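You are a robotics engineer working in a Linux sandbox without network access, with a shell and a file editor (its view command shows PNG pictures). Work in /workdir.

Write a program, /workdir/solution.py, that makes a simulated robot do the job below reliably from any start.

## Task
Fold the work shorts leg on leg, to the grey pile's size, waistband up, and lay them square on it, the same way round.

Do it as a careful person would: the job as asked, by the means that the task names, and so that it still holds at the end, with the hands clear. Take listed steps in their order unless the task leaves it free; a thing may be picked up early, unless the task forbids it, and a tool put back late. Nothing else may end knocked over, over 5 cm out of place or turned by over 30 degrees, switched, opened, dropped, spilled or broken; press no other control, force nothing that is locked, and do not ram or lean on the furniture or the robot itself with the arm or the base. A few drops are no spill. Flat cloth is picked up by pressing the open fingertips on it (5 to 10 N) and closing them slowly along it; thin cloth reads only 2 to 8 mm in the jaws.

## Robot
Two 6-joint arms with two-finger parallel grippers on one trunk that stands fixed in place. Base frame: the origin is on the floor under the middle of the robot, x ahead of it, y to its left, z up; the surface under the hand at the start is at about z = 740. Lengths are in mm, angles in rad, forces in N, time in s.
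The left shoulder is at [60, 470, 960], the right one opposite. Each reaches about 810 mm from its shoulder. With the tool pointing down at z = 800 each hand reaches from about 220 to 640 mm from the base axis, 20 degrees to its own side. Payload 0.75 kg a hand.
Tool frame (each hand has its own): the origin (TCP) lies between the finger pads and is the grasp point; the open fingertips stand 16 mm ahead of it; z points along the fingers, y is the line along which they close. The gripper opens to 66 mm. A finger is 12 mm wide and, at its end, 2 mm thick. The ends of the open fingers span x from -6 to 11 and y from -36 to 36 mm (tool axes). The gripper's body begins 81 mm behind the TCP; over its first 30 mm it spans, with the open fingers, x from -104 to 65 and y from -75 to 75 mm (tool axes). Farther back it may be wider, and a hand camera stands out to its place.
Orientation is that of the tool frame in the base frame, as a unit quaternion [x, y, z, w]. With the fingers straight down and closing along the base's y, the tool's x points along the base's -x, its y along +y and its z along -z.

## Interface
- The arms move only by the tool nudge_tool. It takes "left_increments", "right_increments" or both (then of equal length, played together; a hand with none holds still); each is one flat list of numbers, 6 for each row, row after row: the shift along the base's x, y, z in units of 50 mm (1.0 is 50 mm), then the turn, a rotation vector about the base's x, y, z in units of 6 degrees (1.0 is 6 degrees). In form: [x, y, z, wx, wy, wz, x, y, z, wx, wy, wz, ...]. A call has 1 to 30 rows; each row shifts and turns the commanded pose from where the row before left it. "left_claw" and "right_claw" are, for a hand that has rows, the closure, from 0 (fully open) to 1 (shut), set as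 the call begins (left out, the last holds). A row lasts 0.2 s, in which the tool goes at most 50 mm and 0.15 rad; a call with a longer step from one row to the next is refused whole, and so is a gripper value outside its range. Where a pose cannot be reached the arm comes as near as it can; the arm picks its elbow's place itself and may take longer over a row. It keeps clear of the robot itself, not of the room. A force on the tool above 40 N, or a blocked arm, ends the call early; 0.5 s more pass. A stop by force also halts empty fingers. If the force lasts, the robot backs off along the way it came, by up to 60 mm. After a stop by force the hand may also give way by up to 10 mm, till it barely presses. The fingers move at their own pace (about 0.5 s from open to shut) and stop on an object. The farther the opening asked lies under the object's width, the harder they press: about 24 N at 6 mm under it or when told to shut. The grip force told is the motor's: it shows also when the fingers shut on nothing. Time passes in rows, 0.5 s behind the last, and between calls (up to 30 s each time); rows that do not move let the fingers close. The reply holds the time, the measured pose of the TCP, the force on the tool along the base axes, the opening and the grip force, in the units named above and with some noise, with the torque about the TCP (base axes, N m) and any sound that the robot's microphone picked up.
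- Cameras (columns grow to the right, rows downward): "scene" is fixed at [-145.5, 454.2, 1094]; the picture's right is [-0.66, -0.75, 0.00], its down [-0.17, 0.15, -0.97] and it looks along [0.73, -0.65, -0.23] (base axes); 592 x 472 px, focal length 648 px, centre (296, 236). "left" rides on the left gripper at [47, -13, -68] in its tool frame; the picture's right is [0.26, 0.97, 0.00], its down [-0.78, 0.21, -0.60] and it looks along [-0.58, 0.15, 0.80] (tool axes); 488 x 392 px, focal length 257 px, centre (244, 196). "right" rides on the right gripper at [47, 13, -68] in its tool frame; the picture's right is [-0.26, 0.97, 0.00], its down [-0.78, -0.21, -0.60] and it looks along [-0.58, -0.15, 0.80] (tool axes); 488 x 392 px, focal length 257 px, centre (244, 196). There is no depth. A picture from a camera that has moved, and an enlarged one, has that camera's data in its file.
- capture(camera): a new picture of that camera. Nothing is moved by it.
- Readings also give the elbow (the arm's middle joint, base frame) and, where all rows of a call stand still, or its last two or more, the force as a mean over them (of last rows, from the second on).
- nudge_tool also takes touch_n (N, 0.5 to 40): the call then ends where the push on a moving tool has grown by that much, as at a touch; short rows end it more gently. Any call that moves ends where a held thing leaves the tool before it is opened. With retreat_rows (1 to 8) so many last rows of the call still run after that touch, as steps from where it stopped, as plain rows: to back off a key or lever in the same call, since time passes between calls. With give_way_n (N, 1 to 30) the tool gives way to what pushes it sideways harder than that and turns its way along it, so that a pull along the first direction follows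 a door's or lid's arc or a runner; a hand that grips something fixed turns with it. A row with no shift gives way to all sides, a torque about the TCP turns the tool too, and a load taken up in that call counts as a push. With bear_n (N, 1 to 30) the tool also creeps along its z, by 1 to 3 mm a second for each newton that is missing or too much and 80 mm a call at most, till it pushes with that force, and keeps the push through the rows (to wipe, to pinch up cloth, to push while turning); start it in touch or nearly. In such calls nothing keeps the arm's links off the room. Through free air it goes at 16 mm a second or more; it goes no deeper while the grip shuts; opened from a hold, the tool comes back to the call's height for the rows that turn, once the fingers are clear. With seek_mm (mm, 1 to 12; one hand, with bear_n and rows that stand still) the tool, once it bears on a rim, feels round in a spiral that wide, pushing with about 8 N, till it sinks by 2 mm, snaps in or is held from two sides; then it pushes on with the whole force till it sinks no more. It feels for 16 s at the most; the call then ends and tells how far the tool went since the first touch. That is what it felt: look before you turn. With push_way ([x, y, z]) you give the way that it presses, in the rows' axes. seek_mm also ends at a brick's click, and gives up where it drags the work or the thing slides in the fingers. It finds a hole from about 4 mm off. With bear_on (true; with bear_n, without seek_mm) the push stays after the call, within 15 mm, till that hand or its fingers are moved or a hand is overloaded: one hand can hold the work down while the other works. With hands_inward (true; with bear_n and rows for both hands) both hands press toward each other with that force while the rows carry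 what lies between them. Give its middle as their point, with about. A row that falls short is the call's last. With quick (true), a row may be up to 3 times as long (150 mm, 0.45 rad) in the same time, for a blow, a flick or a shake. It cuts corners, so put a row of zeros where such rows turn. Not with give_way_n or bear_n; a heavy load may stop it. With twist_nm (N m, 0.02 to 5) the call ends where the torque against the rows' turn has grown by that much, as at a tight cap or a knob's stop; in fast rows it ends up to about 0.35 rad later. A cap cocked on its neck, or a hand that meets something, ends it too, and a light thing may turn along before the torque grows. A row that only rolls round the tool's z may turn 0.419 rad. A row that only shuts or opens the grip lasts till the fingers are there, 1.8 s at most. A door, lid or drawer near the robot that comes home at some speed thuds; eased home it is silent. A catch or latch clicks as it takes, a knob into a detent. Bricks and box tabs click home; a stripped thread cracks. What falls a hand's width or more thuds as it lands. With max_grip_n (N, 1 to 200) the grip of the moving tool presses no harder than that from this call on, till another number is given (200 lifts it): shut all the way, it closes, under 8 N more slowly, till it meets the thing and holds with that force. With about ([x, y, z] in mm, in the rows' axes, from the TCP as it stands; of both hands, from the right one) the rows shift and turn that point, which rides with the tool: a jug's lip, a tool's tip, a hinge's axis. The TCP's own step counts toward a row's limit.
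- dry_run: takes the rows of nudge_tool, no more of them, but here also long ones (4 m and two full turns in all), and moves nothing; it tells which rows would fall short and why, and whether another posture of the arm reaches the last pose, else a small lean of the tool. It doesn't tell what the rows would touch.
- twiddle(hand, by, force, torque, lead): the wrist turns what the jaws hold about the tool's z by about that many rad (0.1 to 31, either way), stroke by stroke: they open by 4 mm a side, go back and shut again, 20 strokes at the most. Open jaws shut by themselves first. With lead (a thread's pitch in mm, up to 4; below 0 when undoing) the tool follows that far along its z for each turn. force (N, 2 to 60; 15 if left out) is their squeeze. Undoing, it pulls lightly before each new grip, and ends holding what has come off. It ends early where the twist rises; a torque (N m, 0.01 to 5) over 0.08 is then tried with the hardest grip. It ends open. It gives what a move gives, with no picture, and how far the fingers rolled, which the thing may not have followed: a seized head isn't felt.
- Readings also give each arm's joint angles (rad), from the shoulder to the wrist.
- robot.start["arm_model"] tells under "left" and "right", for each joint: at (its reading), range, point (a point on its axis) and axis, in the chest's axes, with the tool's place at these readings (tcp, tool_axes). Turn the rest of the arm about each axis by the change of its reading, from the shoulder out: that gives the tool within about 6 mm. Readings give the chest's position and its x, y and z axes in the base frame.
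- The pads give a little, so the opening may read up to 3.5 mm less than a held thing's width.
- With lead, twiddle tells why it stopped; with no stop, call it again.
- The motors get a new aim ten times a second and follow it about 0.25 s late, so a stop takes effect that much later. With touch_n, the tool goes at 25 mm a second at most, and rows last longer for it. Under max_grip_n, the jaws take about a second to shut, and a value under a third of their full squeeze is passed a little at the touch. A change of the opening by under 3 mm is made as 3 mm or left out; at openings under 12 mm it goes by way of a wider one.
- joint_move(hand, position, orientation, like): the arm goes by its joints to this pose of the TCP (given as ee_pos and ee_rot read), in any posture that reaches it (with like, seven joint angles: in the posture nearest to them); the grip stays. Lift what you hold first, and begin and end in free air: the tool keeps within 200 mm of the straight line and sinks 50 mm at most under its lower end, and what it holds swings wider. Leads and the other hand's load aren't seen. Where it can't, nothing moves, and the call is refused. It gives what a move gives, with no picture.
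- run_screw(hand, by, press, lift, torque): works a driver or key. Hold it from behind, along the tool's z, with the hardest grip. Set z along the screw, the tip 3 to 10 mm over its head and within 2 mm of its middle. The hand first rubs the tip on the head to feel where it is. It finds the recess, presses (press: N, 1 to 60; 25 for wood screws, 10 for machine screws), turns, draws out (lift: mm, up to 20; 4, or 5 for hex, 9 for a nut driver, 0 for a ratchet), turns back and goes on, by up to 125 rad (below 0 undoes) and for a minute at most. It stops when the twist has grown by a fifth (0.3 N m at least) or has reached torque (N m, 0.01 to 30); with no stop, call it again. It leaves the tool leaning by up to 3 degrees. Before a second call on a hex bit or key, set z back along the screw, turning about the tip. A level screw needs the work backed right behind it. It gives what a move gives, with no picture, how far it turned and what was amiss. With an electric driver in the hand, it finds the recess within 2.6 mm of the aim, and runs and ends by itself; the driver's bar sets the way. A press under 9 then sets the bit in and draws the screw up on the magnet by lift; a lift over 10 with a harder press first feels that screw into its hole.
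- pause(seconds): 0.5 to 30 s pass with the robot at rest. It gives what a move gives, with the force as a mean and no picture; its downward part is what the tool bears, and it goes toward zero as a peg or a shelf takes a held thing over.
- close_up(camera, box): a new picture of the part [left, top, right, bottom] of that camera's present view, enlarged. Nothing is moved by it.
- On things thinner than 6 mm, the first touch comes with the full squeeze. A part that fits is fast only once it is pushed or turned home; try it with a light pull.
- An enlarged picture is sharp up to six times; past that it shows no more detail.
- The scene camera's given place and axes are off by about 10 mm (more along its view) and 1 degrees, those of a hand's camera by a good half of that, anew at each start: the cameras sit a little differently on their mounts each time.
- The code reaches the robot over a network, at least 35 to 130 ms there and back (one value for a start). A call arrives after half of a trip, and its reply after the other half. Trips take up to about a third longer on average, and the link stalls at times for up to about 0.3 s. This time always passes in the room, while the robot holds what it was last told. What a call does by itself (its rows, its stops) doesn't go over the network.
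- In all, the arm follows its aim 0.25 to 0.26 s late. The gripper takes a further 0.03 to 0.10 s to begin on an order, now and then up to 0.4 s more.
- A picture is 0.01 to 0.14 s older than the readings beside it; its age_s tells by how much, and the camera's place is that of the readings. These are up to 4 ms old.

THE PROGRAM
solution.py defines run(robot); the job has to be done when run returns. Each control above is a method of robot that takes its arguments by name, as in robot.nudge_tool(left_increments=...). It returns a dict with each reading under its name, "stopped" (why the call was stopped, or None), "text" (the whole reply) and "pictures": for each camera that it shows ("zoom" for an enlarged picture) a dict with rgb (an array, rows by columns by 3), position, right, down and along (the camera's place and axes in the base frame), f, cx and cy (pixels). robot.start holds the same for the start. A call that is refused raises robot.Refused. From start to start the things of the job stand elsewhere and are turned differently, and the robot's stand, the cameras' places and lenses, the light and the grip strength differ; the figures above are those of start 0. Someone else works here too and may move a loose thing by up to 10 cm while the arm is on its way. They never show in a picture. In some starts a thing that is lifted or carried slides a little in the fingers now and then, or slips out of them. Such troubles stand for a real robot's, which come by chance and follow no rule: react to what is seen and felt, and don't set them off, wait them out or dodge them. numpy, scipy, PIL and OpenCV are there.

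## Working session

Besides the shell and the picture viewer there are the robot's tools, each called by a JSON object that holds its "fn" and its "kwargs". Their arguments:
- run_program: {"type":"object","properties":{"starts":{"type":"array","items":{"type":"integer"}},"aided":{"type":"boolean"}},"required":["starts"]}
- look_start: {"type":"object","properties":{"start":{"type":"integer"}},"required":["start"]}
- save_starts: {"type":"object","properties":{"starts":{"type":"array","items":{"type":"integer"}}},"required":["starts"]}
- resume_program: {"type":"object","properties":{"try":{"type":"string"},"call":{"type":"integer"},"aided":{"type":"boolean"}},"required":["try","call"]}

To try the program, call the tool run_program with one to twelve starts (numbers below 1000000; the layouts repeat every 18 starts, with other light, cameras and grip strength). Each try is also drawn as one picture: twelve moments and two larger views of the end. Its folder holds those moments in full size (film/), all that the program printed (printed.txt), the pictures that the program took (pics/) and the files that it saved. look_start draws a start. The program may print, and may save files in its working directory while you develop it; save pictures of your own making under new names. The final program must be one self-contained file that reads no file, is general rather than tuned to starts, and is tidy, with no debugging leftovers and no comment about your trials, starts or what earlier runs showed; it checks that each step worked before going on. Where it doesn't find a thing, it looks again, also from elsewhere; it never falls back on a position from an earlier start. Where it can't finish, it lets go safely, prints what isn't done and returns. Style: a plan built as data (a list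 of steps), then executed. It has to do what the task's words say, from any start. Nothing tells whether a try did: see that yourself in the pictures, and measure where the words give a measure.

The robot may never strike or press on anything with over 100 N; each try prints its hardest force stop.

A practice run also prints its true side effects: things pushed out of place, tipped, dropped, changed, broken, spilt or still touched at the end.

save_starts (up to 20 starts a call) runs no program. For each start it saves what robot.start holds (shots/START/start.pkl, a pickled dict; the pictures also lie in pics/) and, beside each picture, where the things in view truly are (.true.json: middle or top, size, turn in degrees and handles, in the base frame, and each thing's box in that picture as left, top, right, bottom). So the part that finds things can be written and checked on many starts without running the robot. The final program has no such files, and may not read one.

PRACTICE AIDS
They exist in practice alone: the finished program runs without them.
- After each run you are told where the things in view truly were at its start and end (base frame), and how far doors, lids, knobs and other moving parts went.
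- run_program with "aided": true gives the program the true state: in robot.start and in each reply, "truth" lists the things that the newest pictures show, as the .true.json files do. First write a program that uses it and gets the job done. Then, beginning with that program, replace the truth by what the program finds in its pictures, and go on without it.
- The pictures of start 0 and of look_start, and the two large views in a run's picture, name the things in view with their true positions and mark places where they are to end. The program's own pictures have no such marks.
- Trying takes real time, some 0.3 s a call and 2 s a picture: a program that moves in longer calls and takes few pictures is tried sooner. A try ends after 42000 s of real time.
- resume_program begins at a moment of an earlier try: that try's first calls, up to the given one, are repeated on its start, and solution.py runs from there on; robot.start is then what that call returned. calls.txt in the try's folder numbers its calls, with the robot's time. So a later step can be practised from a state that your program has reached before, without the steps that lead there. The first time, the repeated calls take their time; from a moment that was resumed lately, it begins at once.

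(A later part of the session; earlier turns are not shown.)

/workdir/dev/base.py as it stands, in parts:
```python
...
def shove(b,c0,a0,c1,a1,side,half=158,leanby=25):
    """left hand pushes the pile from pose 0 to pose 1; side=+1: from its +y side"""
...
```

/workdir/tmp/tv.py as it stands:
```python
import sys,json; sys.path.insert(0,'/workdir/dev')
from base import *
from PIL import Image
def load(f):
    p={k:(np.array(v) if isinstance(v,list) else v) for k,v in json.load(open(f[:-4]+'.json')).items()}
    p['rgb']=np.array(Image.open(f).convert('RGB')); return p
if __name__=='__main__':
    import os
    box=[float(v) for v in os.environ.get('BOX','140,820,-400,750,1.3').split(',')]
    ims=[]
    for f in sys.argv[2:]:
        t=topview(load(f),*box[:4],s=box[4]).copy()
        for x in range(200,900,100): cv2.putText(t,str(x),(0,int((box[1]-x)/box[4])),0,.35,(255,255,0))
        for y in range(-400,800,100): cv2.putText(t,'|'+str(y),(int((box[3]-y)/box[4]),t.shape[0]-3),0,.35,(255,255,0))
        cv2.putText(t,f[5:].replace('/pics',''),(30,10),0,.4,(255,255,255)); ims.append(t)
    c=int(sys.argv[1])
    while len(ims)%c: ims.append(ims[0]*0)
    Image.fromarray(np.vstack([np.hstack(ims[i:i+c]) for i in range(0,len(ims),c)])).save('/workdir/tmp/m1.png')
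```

View /workdir/tmp/m1.png

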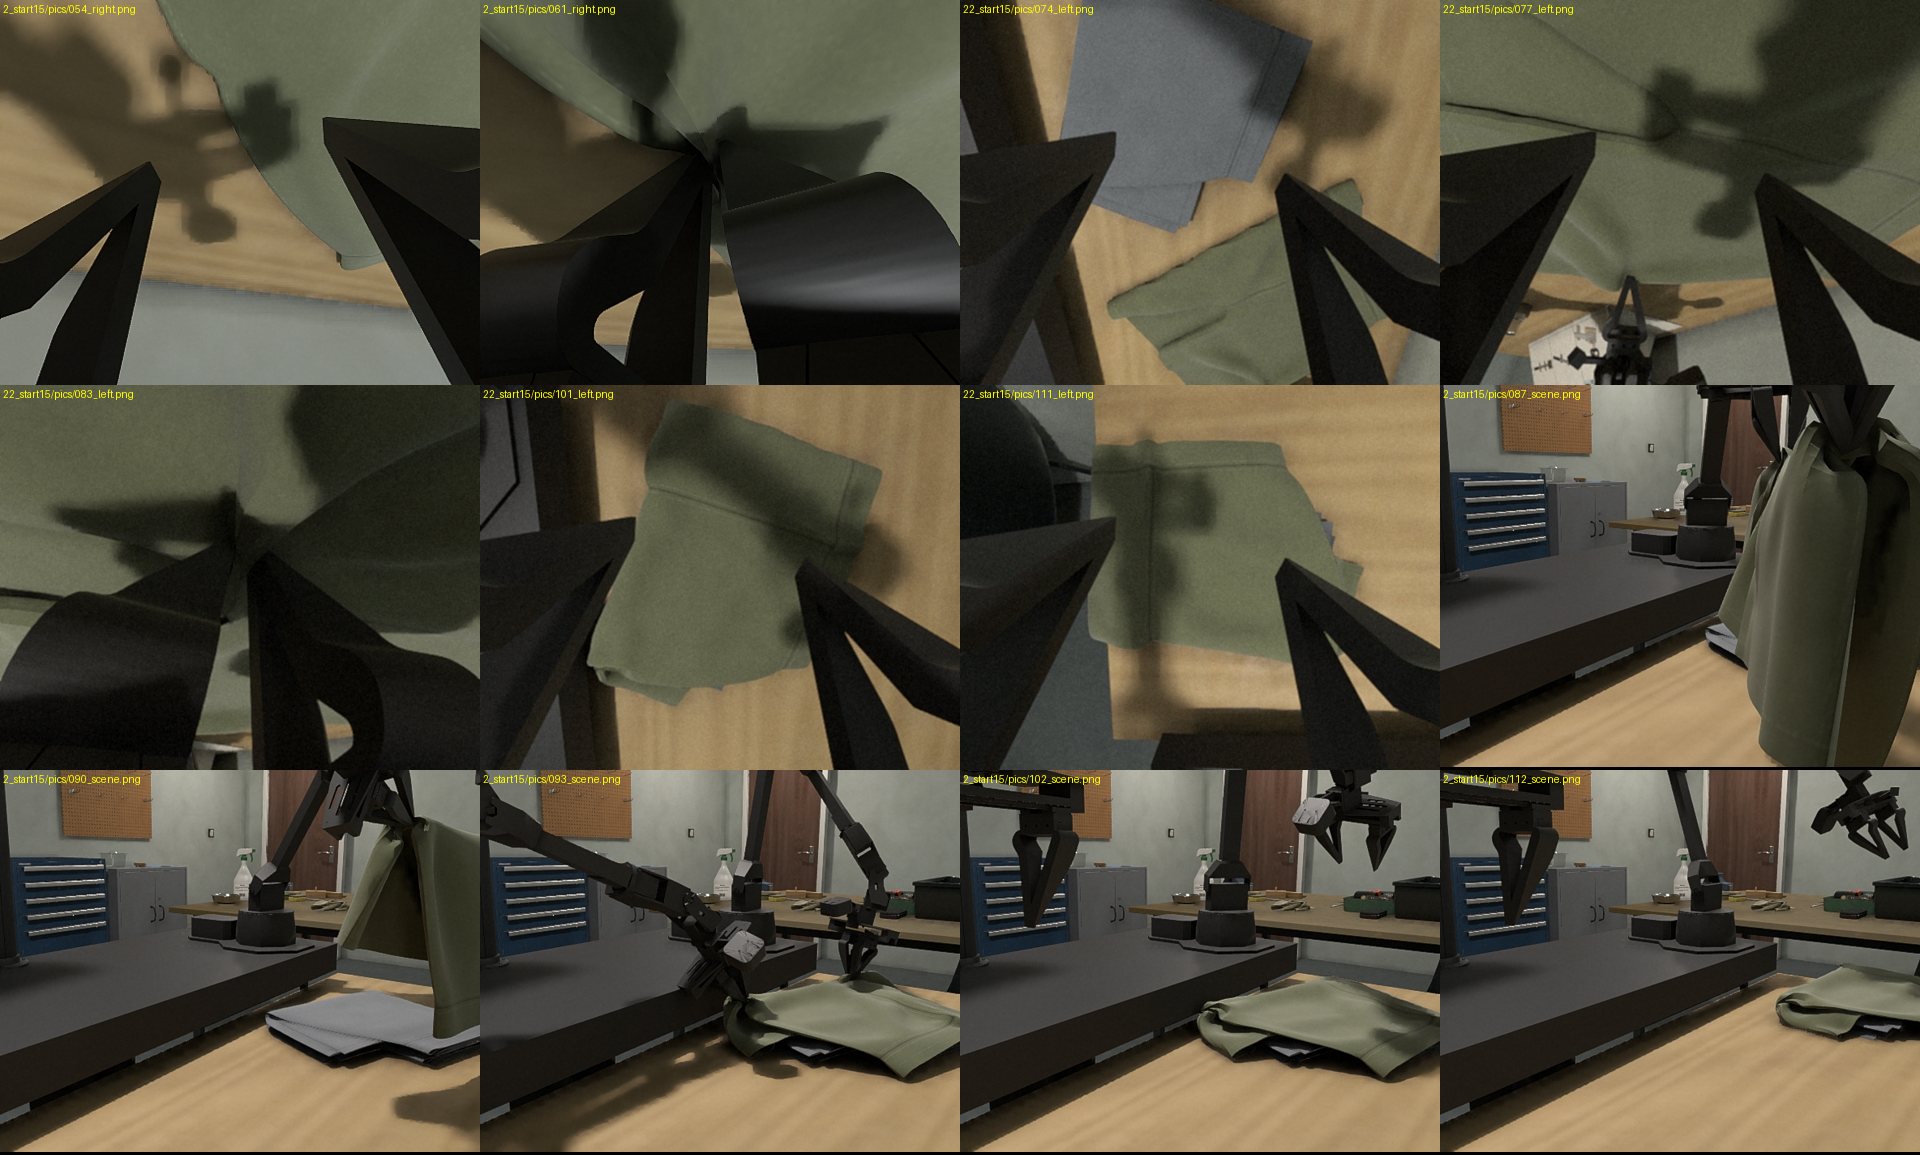

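```bash
cd /workdir
BOX=180,800,-330,380,0.9 python3 tmp/tv.py 2 runs/020_start15/pics/049_right.png runs/022_start15/pics/074_left.png
```

```text
(no output)
```

View /workdir/tmp/m1.png

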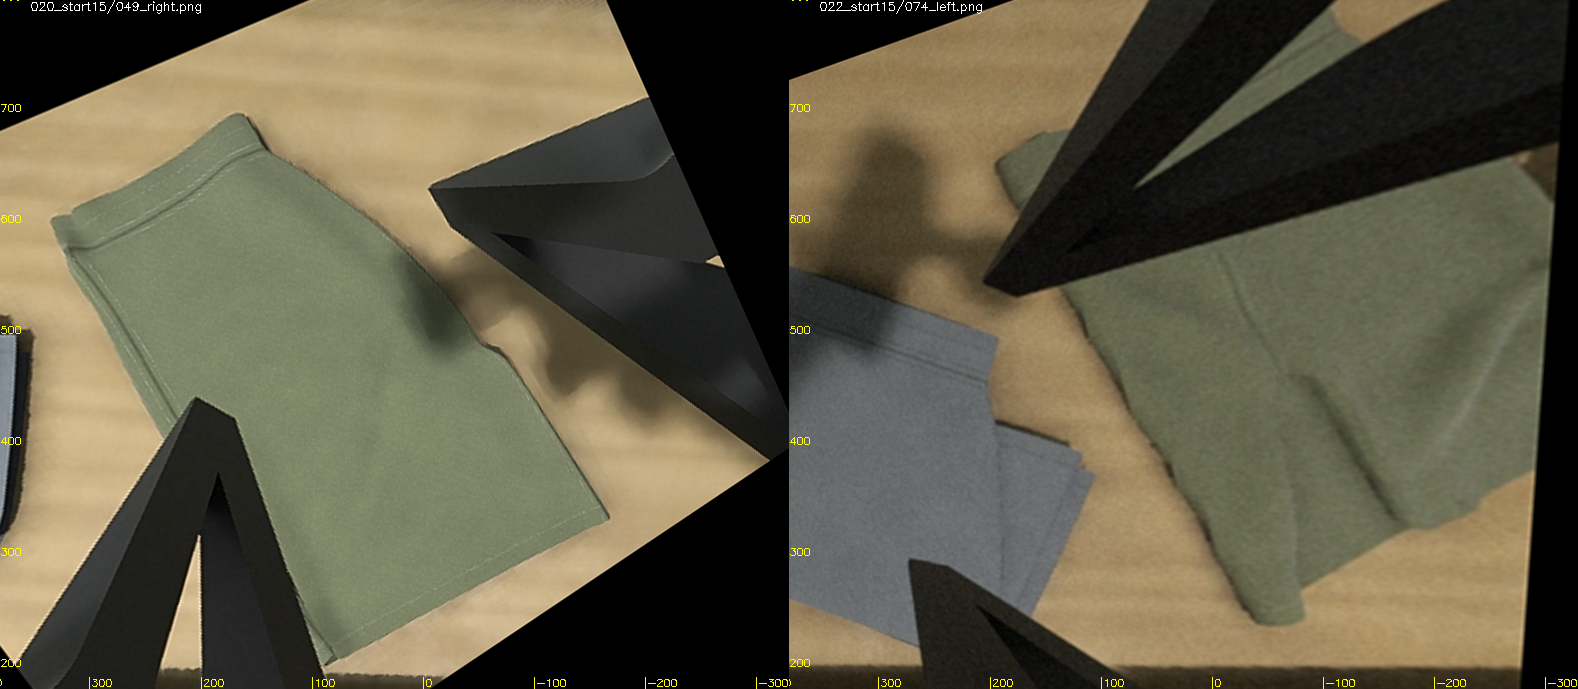

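```bash
cd /workdir && ls && ls dev tmp runs
```

```text
dev
pics
runs
shots
solution.py
start0
tmp
dev:
base.py
e1.py
e10.py
e11.py
e12.py
e13.py
e14.py
e15.py
e16.py
e17.py
e2.py
e3.py
e4.py
e5.py
e6.py
e7.py
e8.py
e9.py
mock.py

runs:
002_start1
003_start4
004_start4
005_start4
006_start4
007_start10
007_start13
007_start15
008_start10
008_start13
008_start15
009_start10
009_start11
009_start13
009_start15
010_start10
010_start11
010_start13
010_start15
011_start10
012_start10
013_start10
013_start11
013_start13
013_start15
014_start10
014_start11
014_start13
014_start15
015_start10
015_start11
015_start13
015_start15
016_start10
016_start11
016_start13
016_start15
017_start10
018_start10
018_start11
018_start13
018_start15
019_start10
019_start11
019_start13
019_start15
020_start10
020_start11
020_start13
020_start15
021_start15
022_start15

tmp:
last.sh
lg.sh
log.txt
m1.png
mont.py
t.py
tv.py
```

```bash
cd /workdir && cat dev/base.py
```

```text
import numpy as np, cv2, pickle
from scipy.spatial.transform import Rotation as Rot, Slerp
np.set_printoptions(precision=1, suppress=True, linewidth=160)
TABLE=740.
_LOG=[]
def log(*a):
    with open('log.txt','a') as f: print(*a,file=f)
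SH={'left':np.array([60.,470,960]),'right':np.array([60.,-470,960])}
DOWN=Rot.from_quat([0,1,0,0])
def ori(yaw=0,tilt=0,az=None):
    """fingers down, turned by yaw (deg), then leaned so that they point by tilt toward azimuth az"""
    az=yaw if az is None else az
    a=np.radians(az)
    return Rot.from_rotvec(np.radians(tilt)*np.array([np.sin(a),-np.cos(a),0]))*Rot.from_euler('z',yaw,degrees=True)*DOWN
class Bot:
    def __init__(s,robot,verbose=True):
        s.r=robot; s.last=robot.start; s.v=verbose; s.n=0; s.lastcap=-5
        s.cmd={h:s.pose(h) for h in SH}
    def pose(s,h):
        return np.array(s.last[h+'_ee_pos'],float),Rot.from_quat(s.last[h+'_ee_rot'])
    def rows(s,h,ways,step,n=None):
        p,R=s.cmd[h]; out=[]
        for k,(q,Q) in enumerate(ways):
            m=n[k]
            d=(np.array(q,float)-p)/m; w=(Q*R.inv()).as_rotvec()/m
            out+=[list(d/50)+list(np.degrees(w)/6)]*m
            p,R=np.array(q,float),Q
        return out
    def go(s,step=40,turn=0.13,hold=0,claw=None,tag='',**kw):
        ways={h:kw.pop(h) for h in SH if h in kw}
        ways={h:(w if isinstance(w,list) else [w]) for h,w in ways.items()}
        K=len(next(iter(ways.values()))); n=[1]*K
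        for h,w in ways.items():
            p,R=s.cmd[h]
            for k,(q,Q) in enumerate(w):
                n[k]=max(n[k],int(np.ceil(np.linalg.norm(np.array(q)-p)/step)),int(np.ceil((Q*R.inv()).magnitude()/turn)))
                p,R=np.array(q,float),Q
        rows={h:s.rows(h,w,step,n)+[[0]*6]*hold for h,w in ways.items()}
        N=sum(n)+hold
        for i in range(0,N,30):
            a={h+'_increments':[float(x) for r in rows[h][i:i+30] for x in r] for h in rows}
            if claw is not None:
                for h in rows: a[h+'_claw']=claw[h] if isinstance(claw,dict) else claw
            s.last=s.r.nudge_tool(**a,**kw); s.n+=1
            bad=[l for l in s.last['text'].split('\n') if 'short' in l and 'shorts' not in l or 'out of reach' in l]
            if bad: log('   SHORT',bad); s.last['stopped']=s.last['stopped'] or 'short'
            if s.last['stopped']: break
        for h,w in ways.items(): s.cmd[h]=(np.array(w[-1][0],float),w[-1][1])
        s.show(ways,tag)
        if s.last['stopped']:
            for h in ways: s.cmd[h]=s.pose(h)
        return s.last
    def show(s,hs,tag=''):
        if not s.v: return
        for h in hs:
            p,R=s.pose(h); c,C=s.cmd[h]
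            log(f"#{s.n} {tag} t={s.last['time']:.1f} {h} p={p} dp={p-c} dr={np.degrees((R*C.inv()).as_rotvec())} F={np.array(s.last[h+'_wrist_force'])} w={s.last[h+'_width']} g={s.last[h+'_gripper_force']}",s.last['stopped'] or '')
    def cap(s,cam,name=None):
        r=s.r.capture(camera=cam); s.n+=1
        if name: pickle.dump(r,open(name+'.pkl','wb'))
        for t in r.get('truth',[]) or []:
            if t.get('name')=='work shorts':
                m='   truth %s c=%s neck=%s top=%s open=%s %s'%(np.array(t['own_corners']).astype(int).tolist(),t['centre'],t['neck'],t['top_z'],t['lies_open'],{k:v for k,v in t.items() if k not in('box','name','own_corners','centre','neck','top_z','lies_open','corners')})
                if s.lastcap!=s.n-1: log(m)
        s.lastcap=s.n
        return r['pictures'][cam]
L1,L2,L3,BEND=305.9,300.,200.,0.1974
def ik(h,p,R):
    """waist azimuth, shoulder, elbow, forearm roll, wrist pitch, wrist roll; None if out of reach"""
    M=R.as_matrix(); w=np.array(p,float)-L3*M[:,2]-SH[h]
    az=np.arctan2(w[1],w[0]); r=np.hypot(w[0],w[1]); d=np.hypot(r,w[2])
    if d>L1+L2-1e-6 or d<50: return None
    el=np.arctan2(w[2],r)
    a1=el+np.arccos((L1**2+d*d-L2**2)/(2*L1*d)); a2=el-np.arccos((L2**2+d*d-L1**2)/(2*L2*d))
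    q1=np.pi/2-a1-BEND; q3=np.pi/2-a2-q1
    F=Rot.from_euler('ZY',[az,-a2]).as_matrix()
    T=F.T@np.c_[M[:,2],M[:,1],-M[:,0]]
    q5=np.arccos(np.clip(T[0,0],-1,1)); q4=np.arctan2(T[1,0],-T[2,0]); q6=np.arctan2(T[0,1],T[0,2])
    return np.array([az,q1,q3,q4,q5,q6]),d
def wrap(a): return (a+np.pi)%(2*np.pi)-np.pi
def other(q): return np.array([q[0],q[1],q[2],wrap(q[3]+np.pi),-q[4],wrap(q[5]+np.pi)])
def nearest(q,q0): return min((q,other(q)),key=lambda e:np.abs(wrap(e-q0)).sum())
def okpose(h,p,R,dmax=590):
    s=ik(h,p,R)
    if s is None: return False
    q,d=s
    return d<dmax and -1.7<q[1]<1.17 and 0.1<q[2]<3.0 and 0.15<q[4]<2.13 and abs(q[5])<2.98 and abs(q[3])<2.9
def azim(h,p): return np.degrees(np.arctan2(p[1]-SH[h][1],p[0]-SH[h][0]))
def camof(h,p,R):
    s=-1 if h=='left' else 1
    return np.array(p)+R.apply([47,13*s,-68]),R.apply([-0.577,-0.15*s,0.802])
def toplane(pic,uv,z):
    uv=np.atleast_2d(np.array(uv,float))
    d=np.outer((uv[:,0]-pic['cx'])/pic['f'],pic['right'])+np.outer((uv[:,1]-pic['cy'])/pic['f'],pic['down'])+pic['along']
    return pic['position']+d*((z-pic['position'][2])/d[:,2])[:,None]
def topix(pic,P):
    d=np.atleast_2d(np.array(P,float))-pic['position']; a=d@pic['along']
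    return np.c_[pic['cx']+pic['f']*(d@pic['right'])/a,pic['cy']+pic['f']*(d@pic['down'])/a]
def viewpose(h,cam,look,spin=None):
    """tool pose with the camera at cam looking at look; the spin is searched"""
    s=-1 if h=='left' else 1
    a=np.array([-0.577,-0.15*s,0.802]);a/=np.linalg.norm(a); r=np.array([-0.26*s,0.966,0]); r-=a*(a@r); r/=np.linalg.norm(r)
    Ct=np.c_[r,np.cross(a,r),a]
    v=np.array(look,float)-cam; v/=np.linalg.norm(v); out=[]
    for sp in ([spin] if spin is not None else range(-180,180,10)):
        d=np.array([np.cos(np.radians(sp)),np.sin(np.radians(sp)),0]); d-=v*(v@d); d/=np.linalg.norm(d)
        R=Rot.from_matrix(np.c_[np.cross(d,v),d,v]@Ct.T); p=np.array(cam)-R.apply([47,13*s,-68])
        if okpose(h,p,R) or spin is not None: out.append((sp,p,R,ik(h,p,R)))
    return out

def truth(r,name='work shorts'):
    for t in r.get('truth',[]) or []:
        if t['name']==name: return t
def grip_ori(h,p,yaw,dmax=580,lift=0):
    """least lean about the closing axis that reaches p"""
    for t in range(0,56,2):
        for sg in (1,-1):
            R=ori(yaw,sg*t)
            if okpose(h,p,R,dmax): return R
def lean_ori(h,p,yaw,dmax=580):
    for t in range(0,86,2):
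        R=ori(yaw,t,azim(h,p))
        if okpose(h,p,R,dmax): return R
def pinch(b,h,p,R,force=7,z0=TABLE,grip=60,claw=0):
    p=np.array([p[0],p[1],z0+3.])-R.apply([0,0,16])
    b.go(**{h:(p+[0,0,70],R)},claw=claw,tag='above')
    b.go(**{h:(p+[0,0,5],R)},step=20,tag='near')
    b.go(**{h:b.cmd[h]},hold=11,bear_n=force,push_way=[0,0,-1],tag='bear')
    b.go(**{h:b.cmd[h]},hold=5,bear_n=force,push_way=[0,0,-1],claw=1,max_grip_n=grip,tag='shut')
    b.cmd[h]=(b.pose(h)[0],R)
def look(b,h,cam,at,prefer=None):
    c=viewpose(h,np.array(cam,float),at)
    q0=ik(h,*b.cmd[h])[0] if prefer is None else 0
    sp,p,R,_=min(c,key=lambda e:np.abs(e[3][0]-q0).sum() if prefer is None else abs((e[0]-prefer+180)%360-180))
    jmove(b,h,p,R)
def jmove(b,h,p,R,neg=False):
    q=ik(h,p,R)[0]; q=other(q) if neg else q; s=-1 if h=='left' else 1
    b.last=b.r.joint_move(hand=h,position=[float(x) for x in p],orientation=[float(x) for x in R.as_quat()],like=[float(x) for x in (s*q[0],q[1],0,q[2],s*q[3],q[4],s*q[5])]); b.n+=1
    b.cmd[h]=(np.array(p,float),R); b.show([h],'jm')
def startno(robot,starts):
    return min(starts,key=lambda i:np.abs(np.array(LEFT0[i])-robot.start['left_ee_pos']).sum())
LEFT0={0: [378.1, 176.9, 994.5], 1: [335.6, 108.5, 1007.5], 2: [335.4, 109.5, 1044.9], 3: [318.1, 154.3, 1022.6], 4: [423.7, 249.8, 992.3], 5: [311.9, 165.7, 1057.8], 6: [387.7, 316.0, 992.0], 7: [332.1, 120.1, 1013.3], 8: [330.4, 123.2, 1019.9], 9: [335.5, 109.3, 1016.3], 10: [326.3, 134.6, 1052.2], 11: [367.8, 198.1, 1021.6], 12: [328.8, 127.9, 1046.6], 13: [328.6, 128.8, 992.1], 14: [327.8, 129.8, 1009.7], 15: [323.9, 140.3, 1004.4], 16: [273.6, 91.3, 1066.2], 17: [434.5, 233.2, 973.6]}

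def lean(R,tilt,az):
    a=np.radians(az); return Rot.from_rotvec(np.radians(tilt)*np.array([np.sin(a),-np.cos(a),0]))*R
def reach(h,p,R,dmax=578):
    """R, leaned away from the shoulder no more than needed"""
    for t in range(0,86,2):
        Q=lean(R,t,azim(h,p)); s=ik(h,p,Q)
        if s is not None and s[1]<dmax and s[0][4]<2.08: return np.array(p,float),Q
    log('UNREACHABLE',h,p); return np.array(p,float),Q
def tr(b,cam='scene'):
    r=b.r.capture(camera=cam); b.n+=1; t=truth(r)
    log('   truth %s neck=%s top=%s open=%s'%(np.array(t['own_corners']).astype(int).tolist(),t['neck'],t['top_z'],t['lies_open']))
    return np.array(t['own_corners']),np.array(t['neck'])
def unit(v): return np.array(v,float)/np.linalg.norm(v)
def dirv(a): return np.array([np.cos(np.radians(a)),np.sin(np.radians(a)),0.])
def ang(v): return np.degrees(np.arctan2(v[1],v[0]))

def grip_any(h,g,yaw,dmax=582,maxt=36):
    best=None
    for dy in sorted(range(-60,61,5),key=abs):
        for t in range(0,56,2):
            R=ori(yaw+dy,t*np.sign(np.cos(np.radians(yaw+dy-azim(h,g)))))
            p=np.array([g[0],g[1],743.])-R.apply([0,0,16]); s=ik(h,p,R)
            if s is not None and s[1]<dmax:
                c=t+abs(dy)*1.0
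                if best is None or c<best[0]: best=(c,R,dy,t)
                break
    log('grip',np.array(g),'yaw',round(yaw),'dy,t',best[2:])
    return best[1]
def release(b,h,back=(0,0,0),claw=0.3):
    b.go(**{h:b.cmd[h]},claw=claw,hold=2,tag='open')
    p,R=b.cmd[h]; b.go(**{h:reach(h,p+np.array(back)+[0,0,70],R,590)},step=20)
PILE={10:(370,494,-94),13:(336,491,-88),15:(427,501,-84),0:(407,490,-92),4:(501,531,-90),11:(357,505,-90),6:(335,610,-88),7:(415,436,-84),9:(382,453,-88),12:(374,437,-93),14:(398,431,-85),17:(422,536,-89)}
def topview(pic,x0=140,x1=820,y0=-400,y1=750,z=743,s=1.0):
    """picture of the plane z: x up, y to the left"""
    X,Y=np.meshgrid(np.arange(x1,x0,-s),np.arange(y1,y0,-s),indexing='ij')
    P=np.stack([X.ravel(),Y.ravel(),np.full(X.size,z)],1); uv=topix(pic,P)
    uv[(P-pic['position'])@pic['along']<1]=-9
    return cv2.remap(pic['rgb'],uv[:,0].reshape(X.shape).astype('f4')-.5,uv[:,1].reshape(X.shape).astype('f4')-.5,cv2.INTER_CUBIC)
def yawfor(h,g,yaw):
    """yaw or yaw+180, whichever leaves the wrist nearer its middle"""
    a=azim(h,g); return a+(yaw-a+90)%180-90
def flat(p): return np.array([p[0],p[1],0.])
def up(p,z): return np.array([p[0],p[1],float(z)])
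def arc(h,p0,p1,peak,y0,y1,z0=765,z1=770,n=6,dmax=580):
    out=[]
    for s in np.linspace(0,1,n+1)[1:]:
        w=(1-np.cos(np.pi*s))/2
        out.append(reach(h,up(flat(p0)*(1-w)+flat(p1)*w,z0*(1-w)+z1*w+peak*np.sin(np.pi*s)),ori(y0*(1-s)+y1*s),dmax))
    return out
MOCK=False
class Fail(Exception): pass
def aim(az,pitch,roll=0): return ori(az,90-pitch)*Rot.from_euler('z',roll,degrees=True)
def level(h,g,yaw,z=743,dmax=580,t0=0):
    """closing axis level, leaned about it no more than needed"""
    sg=np.sign(np.cos(np.radians(yaw-azim(h,g))))
    for t in range(t0,62,2):
        R=ori(yaw,t*sg); s=ik(h,up(g,z)-R.apply([0,0,16]),R)
        if s is not None and s[1]<dmax: return R
    raise Fail('no level pinch at %s'%g)
def take(b,h,g,R,claw=0.3,force=7,z0=TABLE,tries=2):
    for i in range(tries):
        pinch(b,h,g,R,force=force,claw=claw,z0=z0)
        b.go(**{h:(b.cmd[h][0]+[0,0,18],R)},tag='try')
        if b.last[h+'_width']>2.0: return
        log('   EMPTY'); claw=max(0,claw-0.3)
    raise Fail('empty pinch')
def settle(b,h,p,R,**kw):
    b.go(**{h:(p,R)},**kw); e=np.array(p)-b.pose(h)[0]
    if np.linalg.norm(e)>4: b.go(**{h:(p+e*1.2,R)},tag='settle')
def guard(f):
    def g(robot):
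        try: f(robot)
        except Fail as e: log('FAIL',e); print('FAIL',e)
    return g
L='left'; Rt='right'
def tipof(b,h): p,R=b.pose(h); return p+R.apply([0,0,16])
def pinch2(b,G,force=8,claw=0,z0=TABLE+5,grip=60):
    """G: hand -> (point, R); both at once"""
    P={h:(up(g,z0+3)-R.apply([0,0,16]),R) for h,(g,R) in G.items()}
    b.go(**{h:reach(h,p+[0,0,60],R,592) for h,(p,R) in P.items()},claw=claw,tag='above')
    b.go(**{h:(p+[0,0,5],R) for h,(p,R) in P.items()},step=20,tag='near')
    b.go(**{h:b.cmd[h] for h in G},hold=11,bear_n=force,push_way=[0,0,-1],tag='bear')
    b.go(**{h:b.cmd[h] for h in G},hold=5,bear_n=force,push_way=[0,0,-1],claw=1,max_grip_n=grip,tag='shut')
    for h in G: b.cmd[h]=(b.pose(h)[0],G[h][1])
def piles(b,cam):
    r=b.r.capture(camera=cam); b.n+=1
    P=sorted([t for t in r.get('truth',[]) if t['name']=='folded shorts'],key=lambda t:-t['centre'][2])
    log('   piles',[(t['centre'],t['yaw']) for t in P]); return [(flat(t['centre']),t['yaw']+90) for t in P]
def rz(a): return Rot.from_euler('z',a,degrees=True)
def shove(b,c0,a0,c1,a1,side,half=158,leanby=25):
    """left hand pushes the pile from pose 0 to pose 1; side=+1: from its +y side"""
    th=np.radians(a1-a0); chord=c1-c0; Ln=np.linalg.norm(chord)*(1 if abs(th)<1e-3 else th/2/np.sin(th/2))
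    v=rz(-a0-np.degrees(th)/2).apply(unit(chord)); off=np.clip(v[0]/v[1]*side*half+115**2*th/Ln/v[1],-95,95)
    log('   shove dir %.0f off %.0f len %.0f'%(ang(v),off,Ln))
    def at(s,gap=0,z=746):
        a=a0+np.degrees(th)*s; c=c0+rz(a0+np.degrees(th)*s/2).apply(v)*Ln*s*np.sinc(th*s/2/np.pi)
        R=ori(a-90*side,leanby); g=c+rz(a).apply([off,side*(half+6+gap),0])
        return up(g,z)-R.apply([0,0,16]),R
    jmove(b,L,*at(0,25,860)); b.go(left=at(0,25,750),claw=0,step=30)
    b.go(left=b.cmd[L],hold=7,bear_n=3,push_way=[0,0,-1],tag='bear')
    b.go(left=[at(0,0,750)]+[at(s,0,750) for s in (.25,.5,.75,1)],step=14,hold=2,bear_n=3,push_way=[0,0,-1],tag='shove')
    b.cmd[L]=(b.pose(L)[0],b.cmd[L][1])
    b.go(left=[at(1,25,750),at(1,25,870)],step=25)
```

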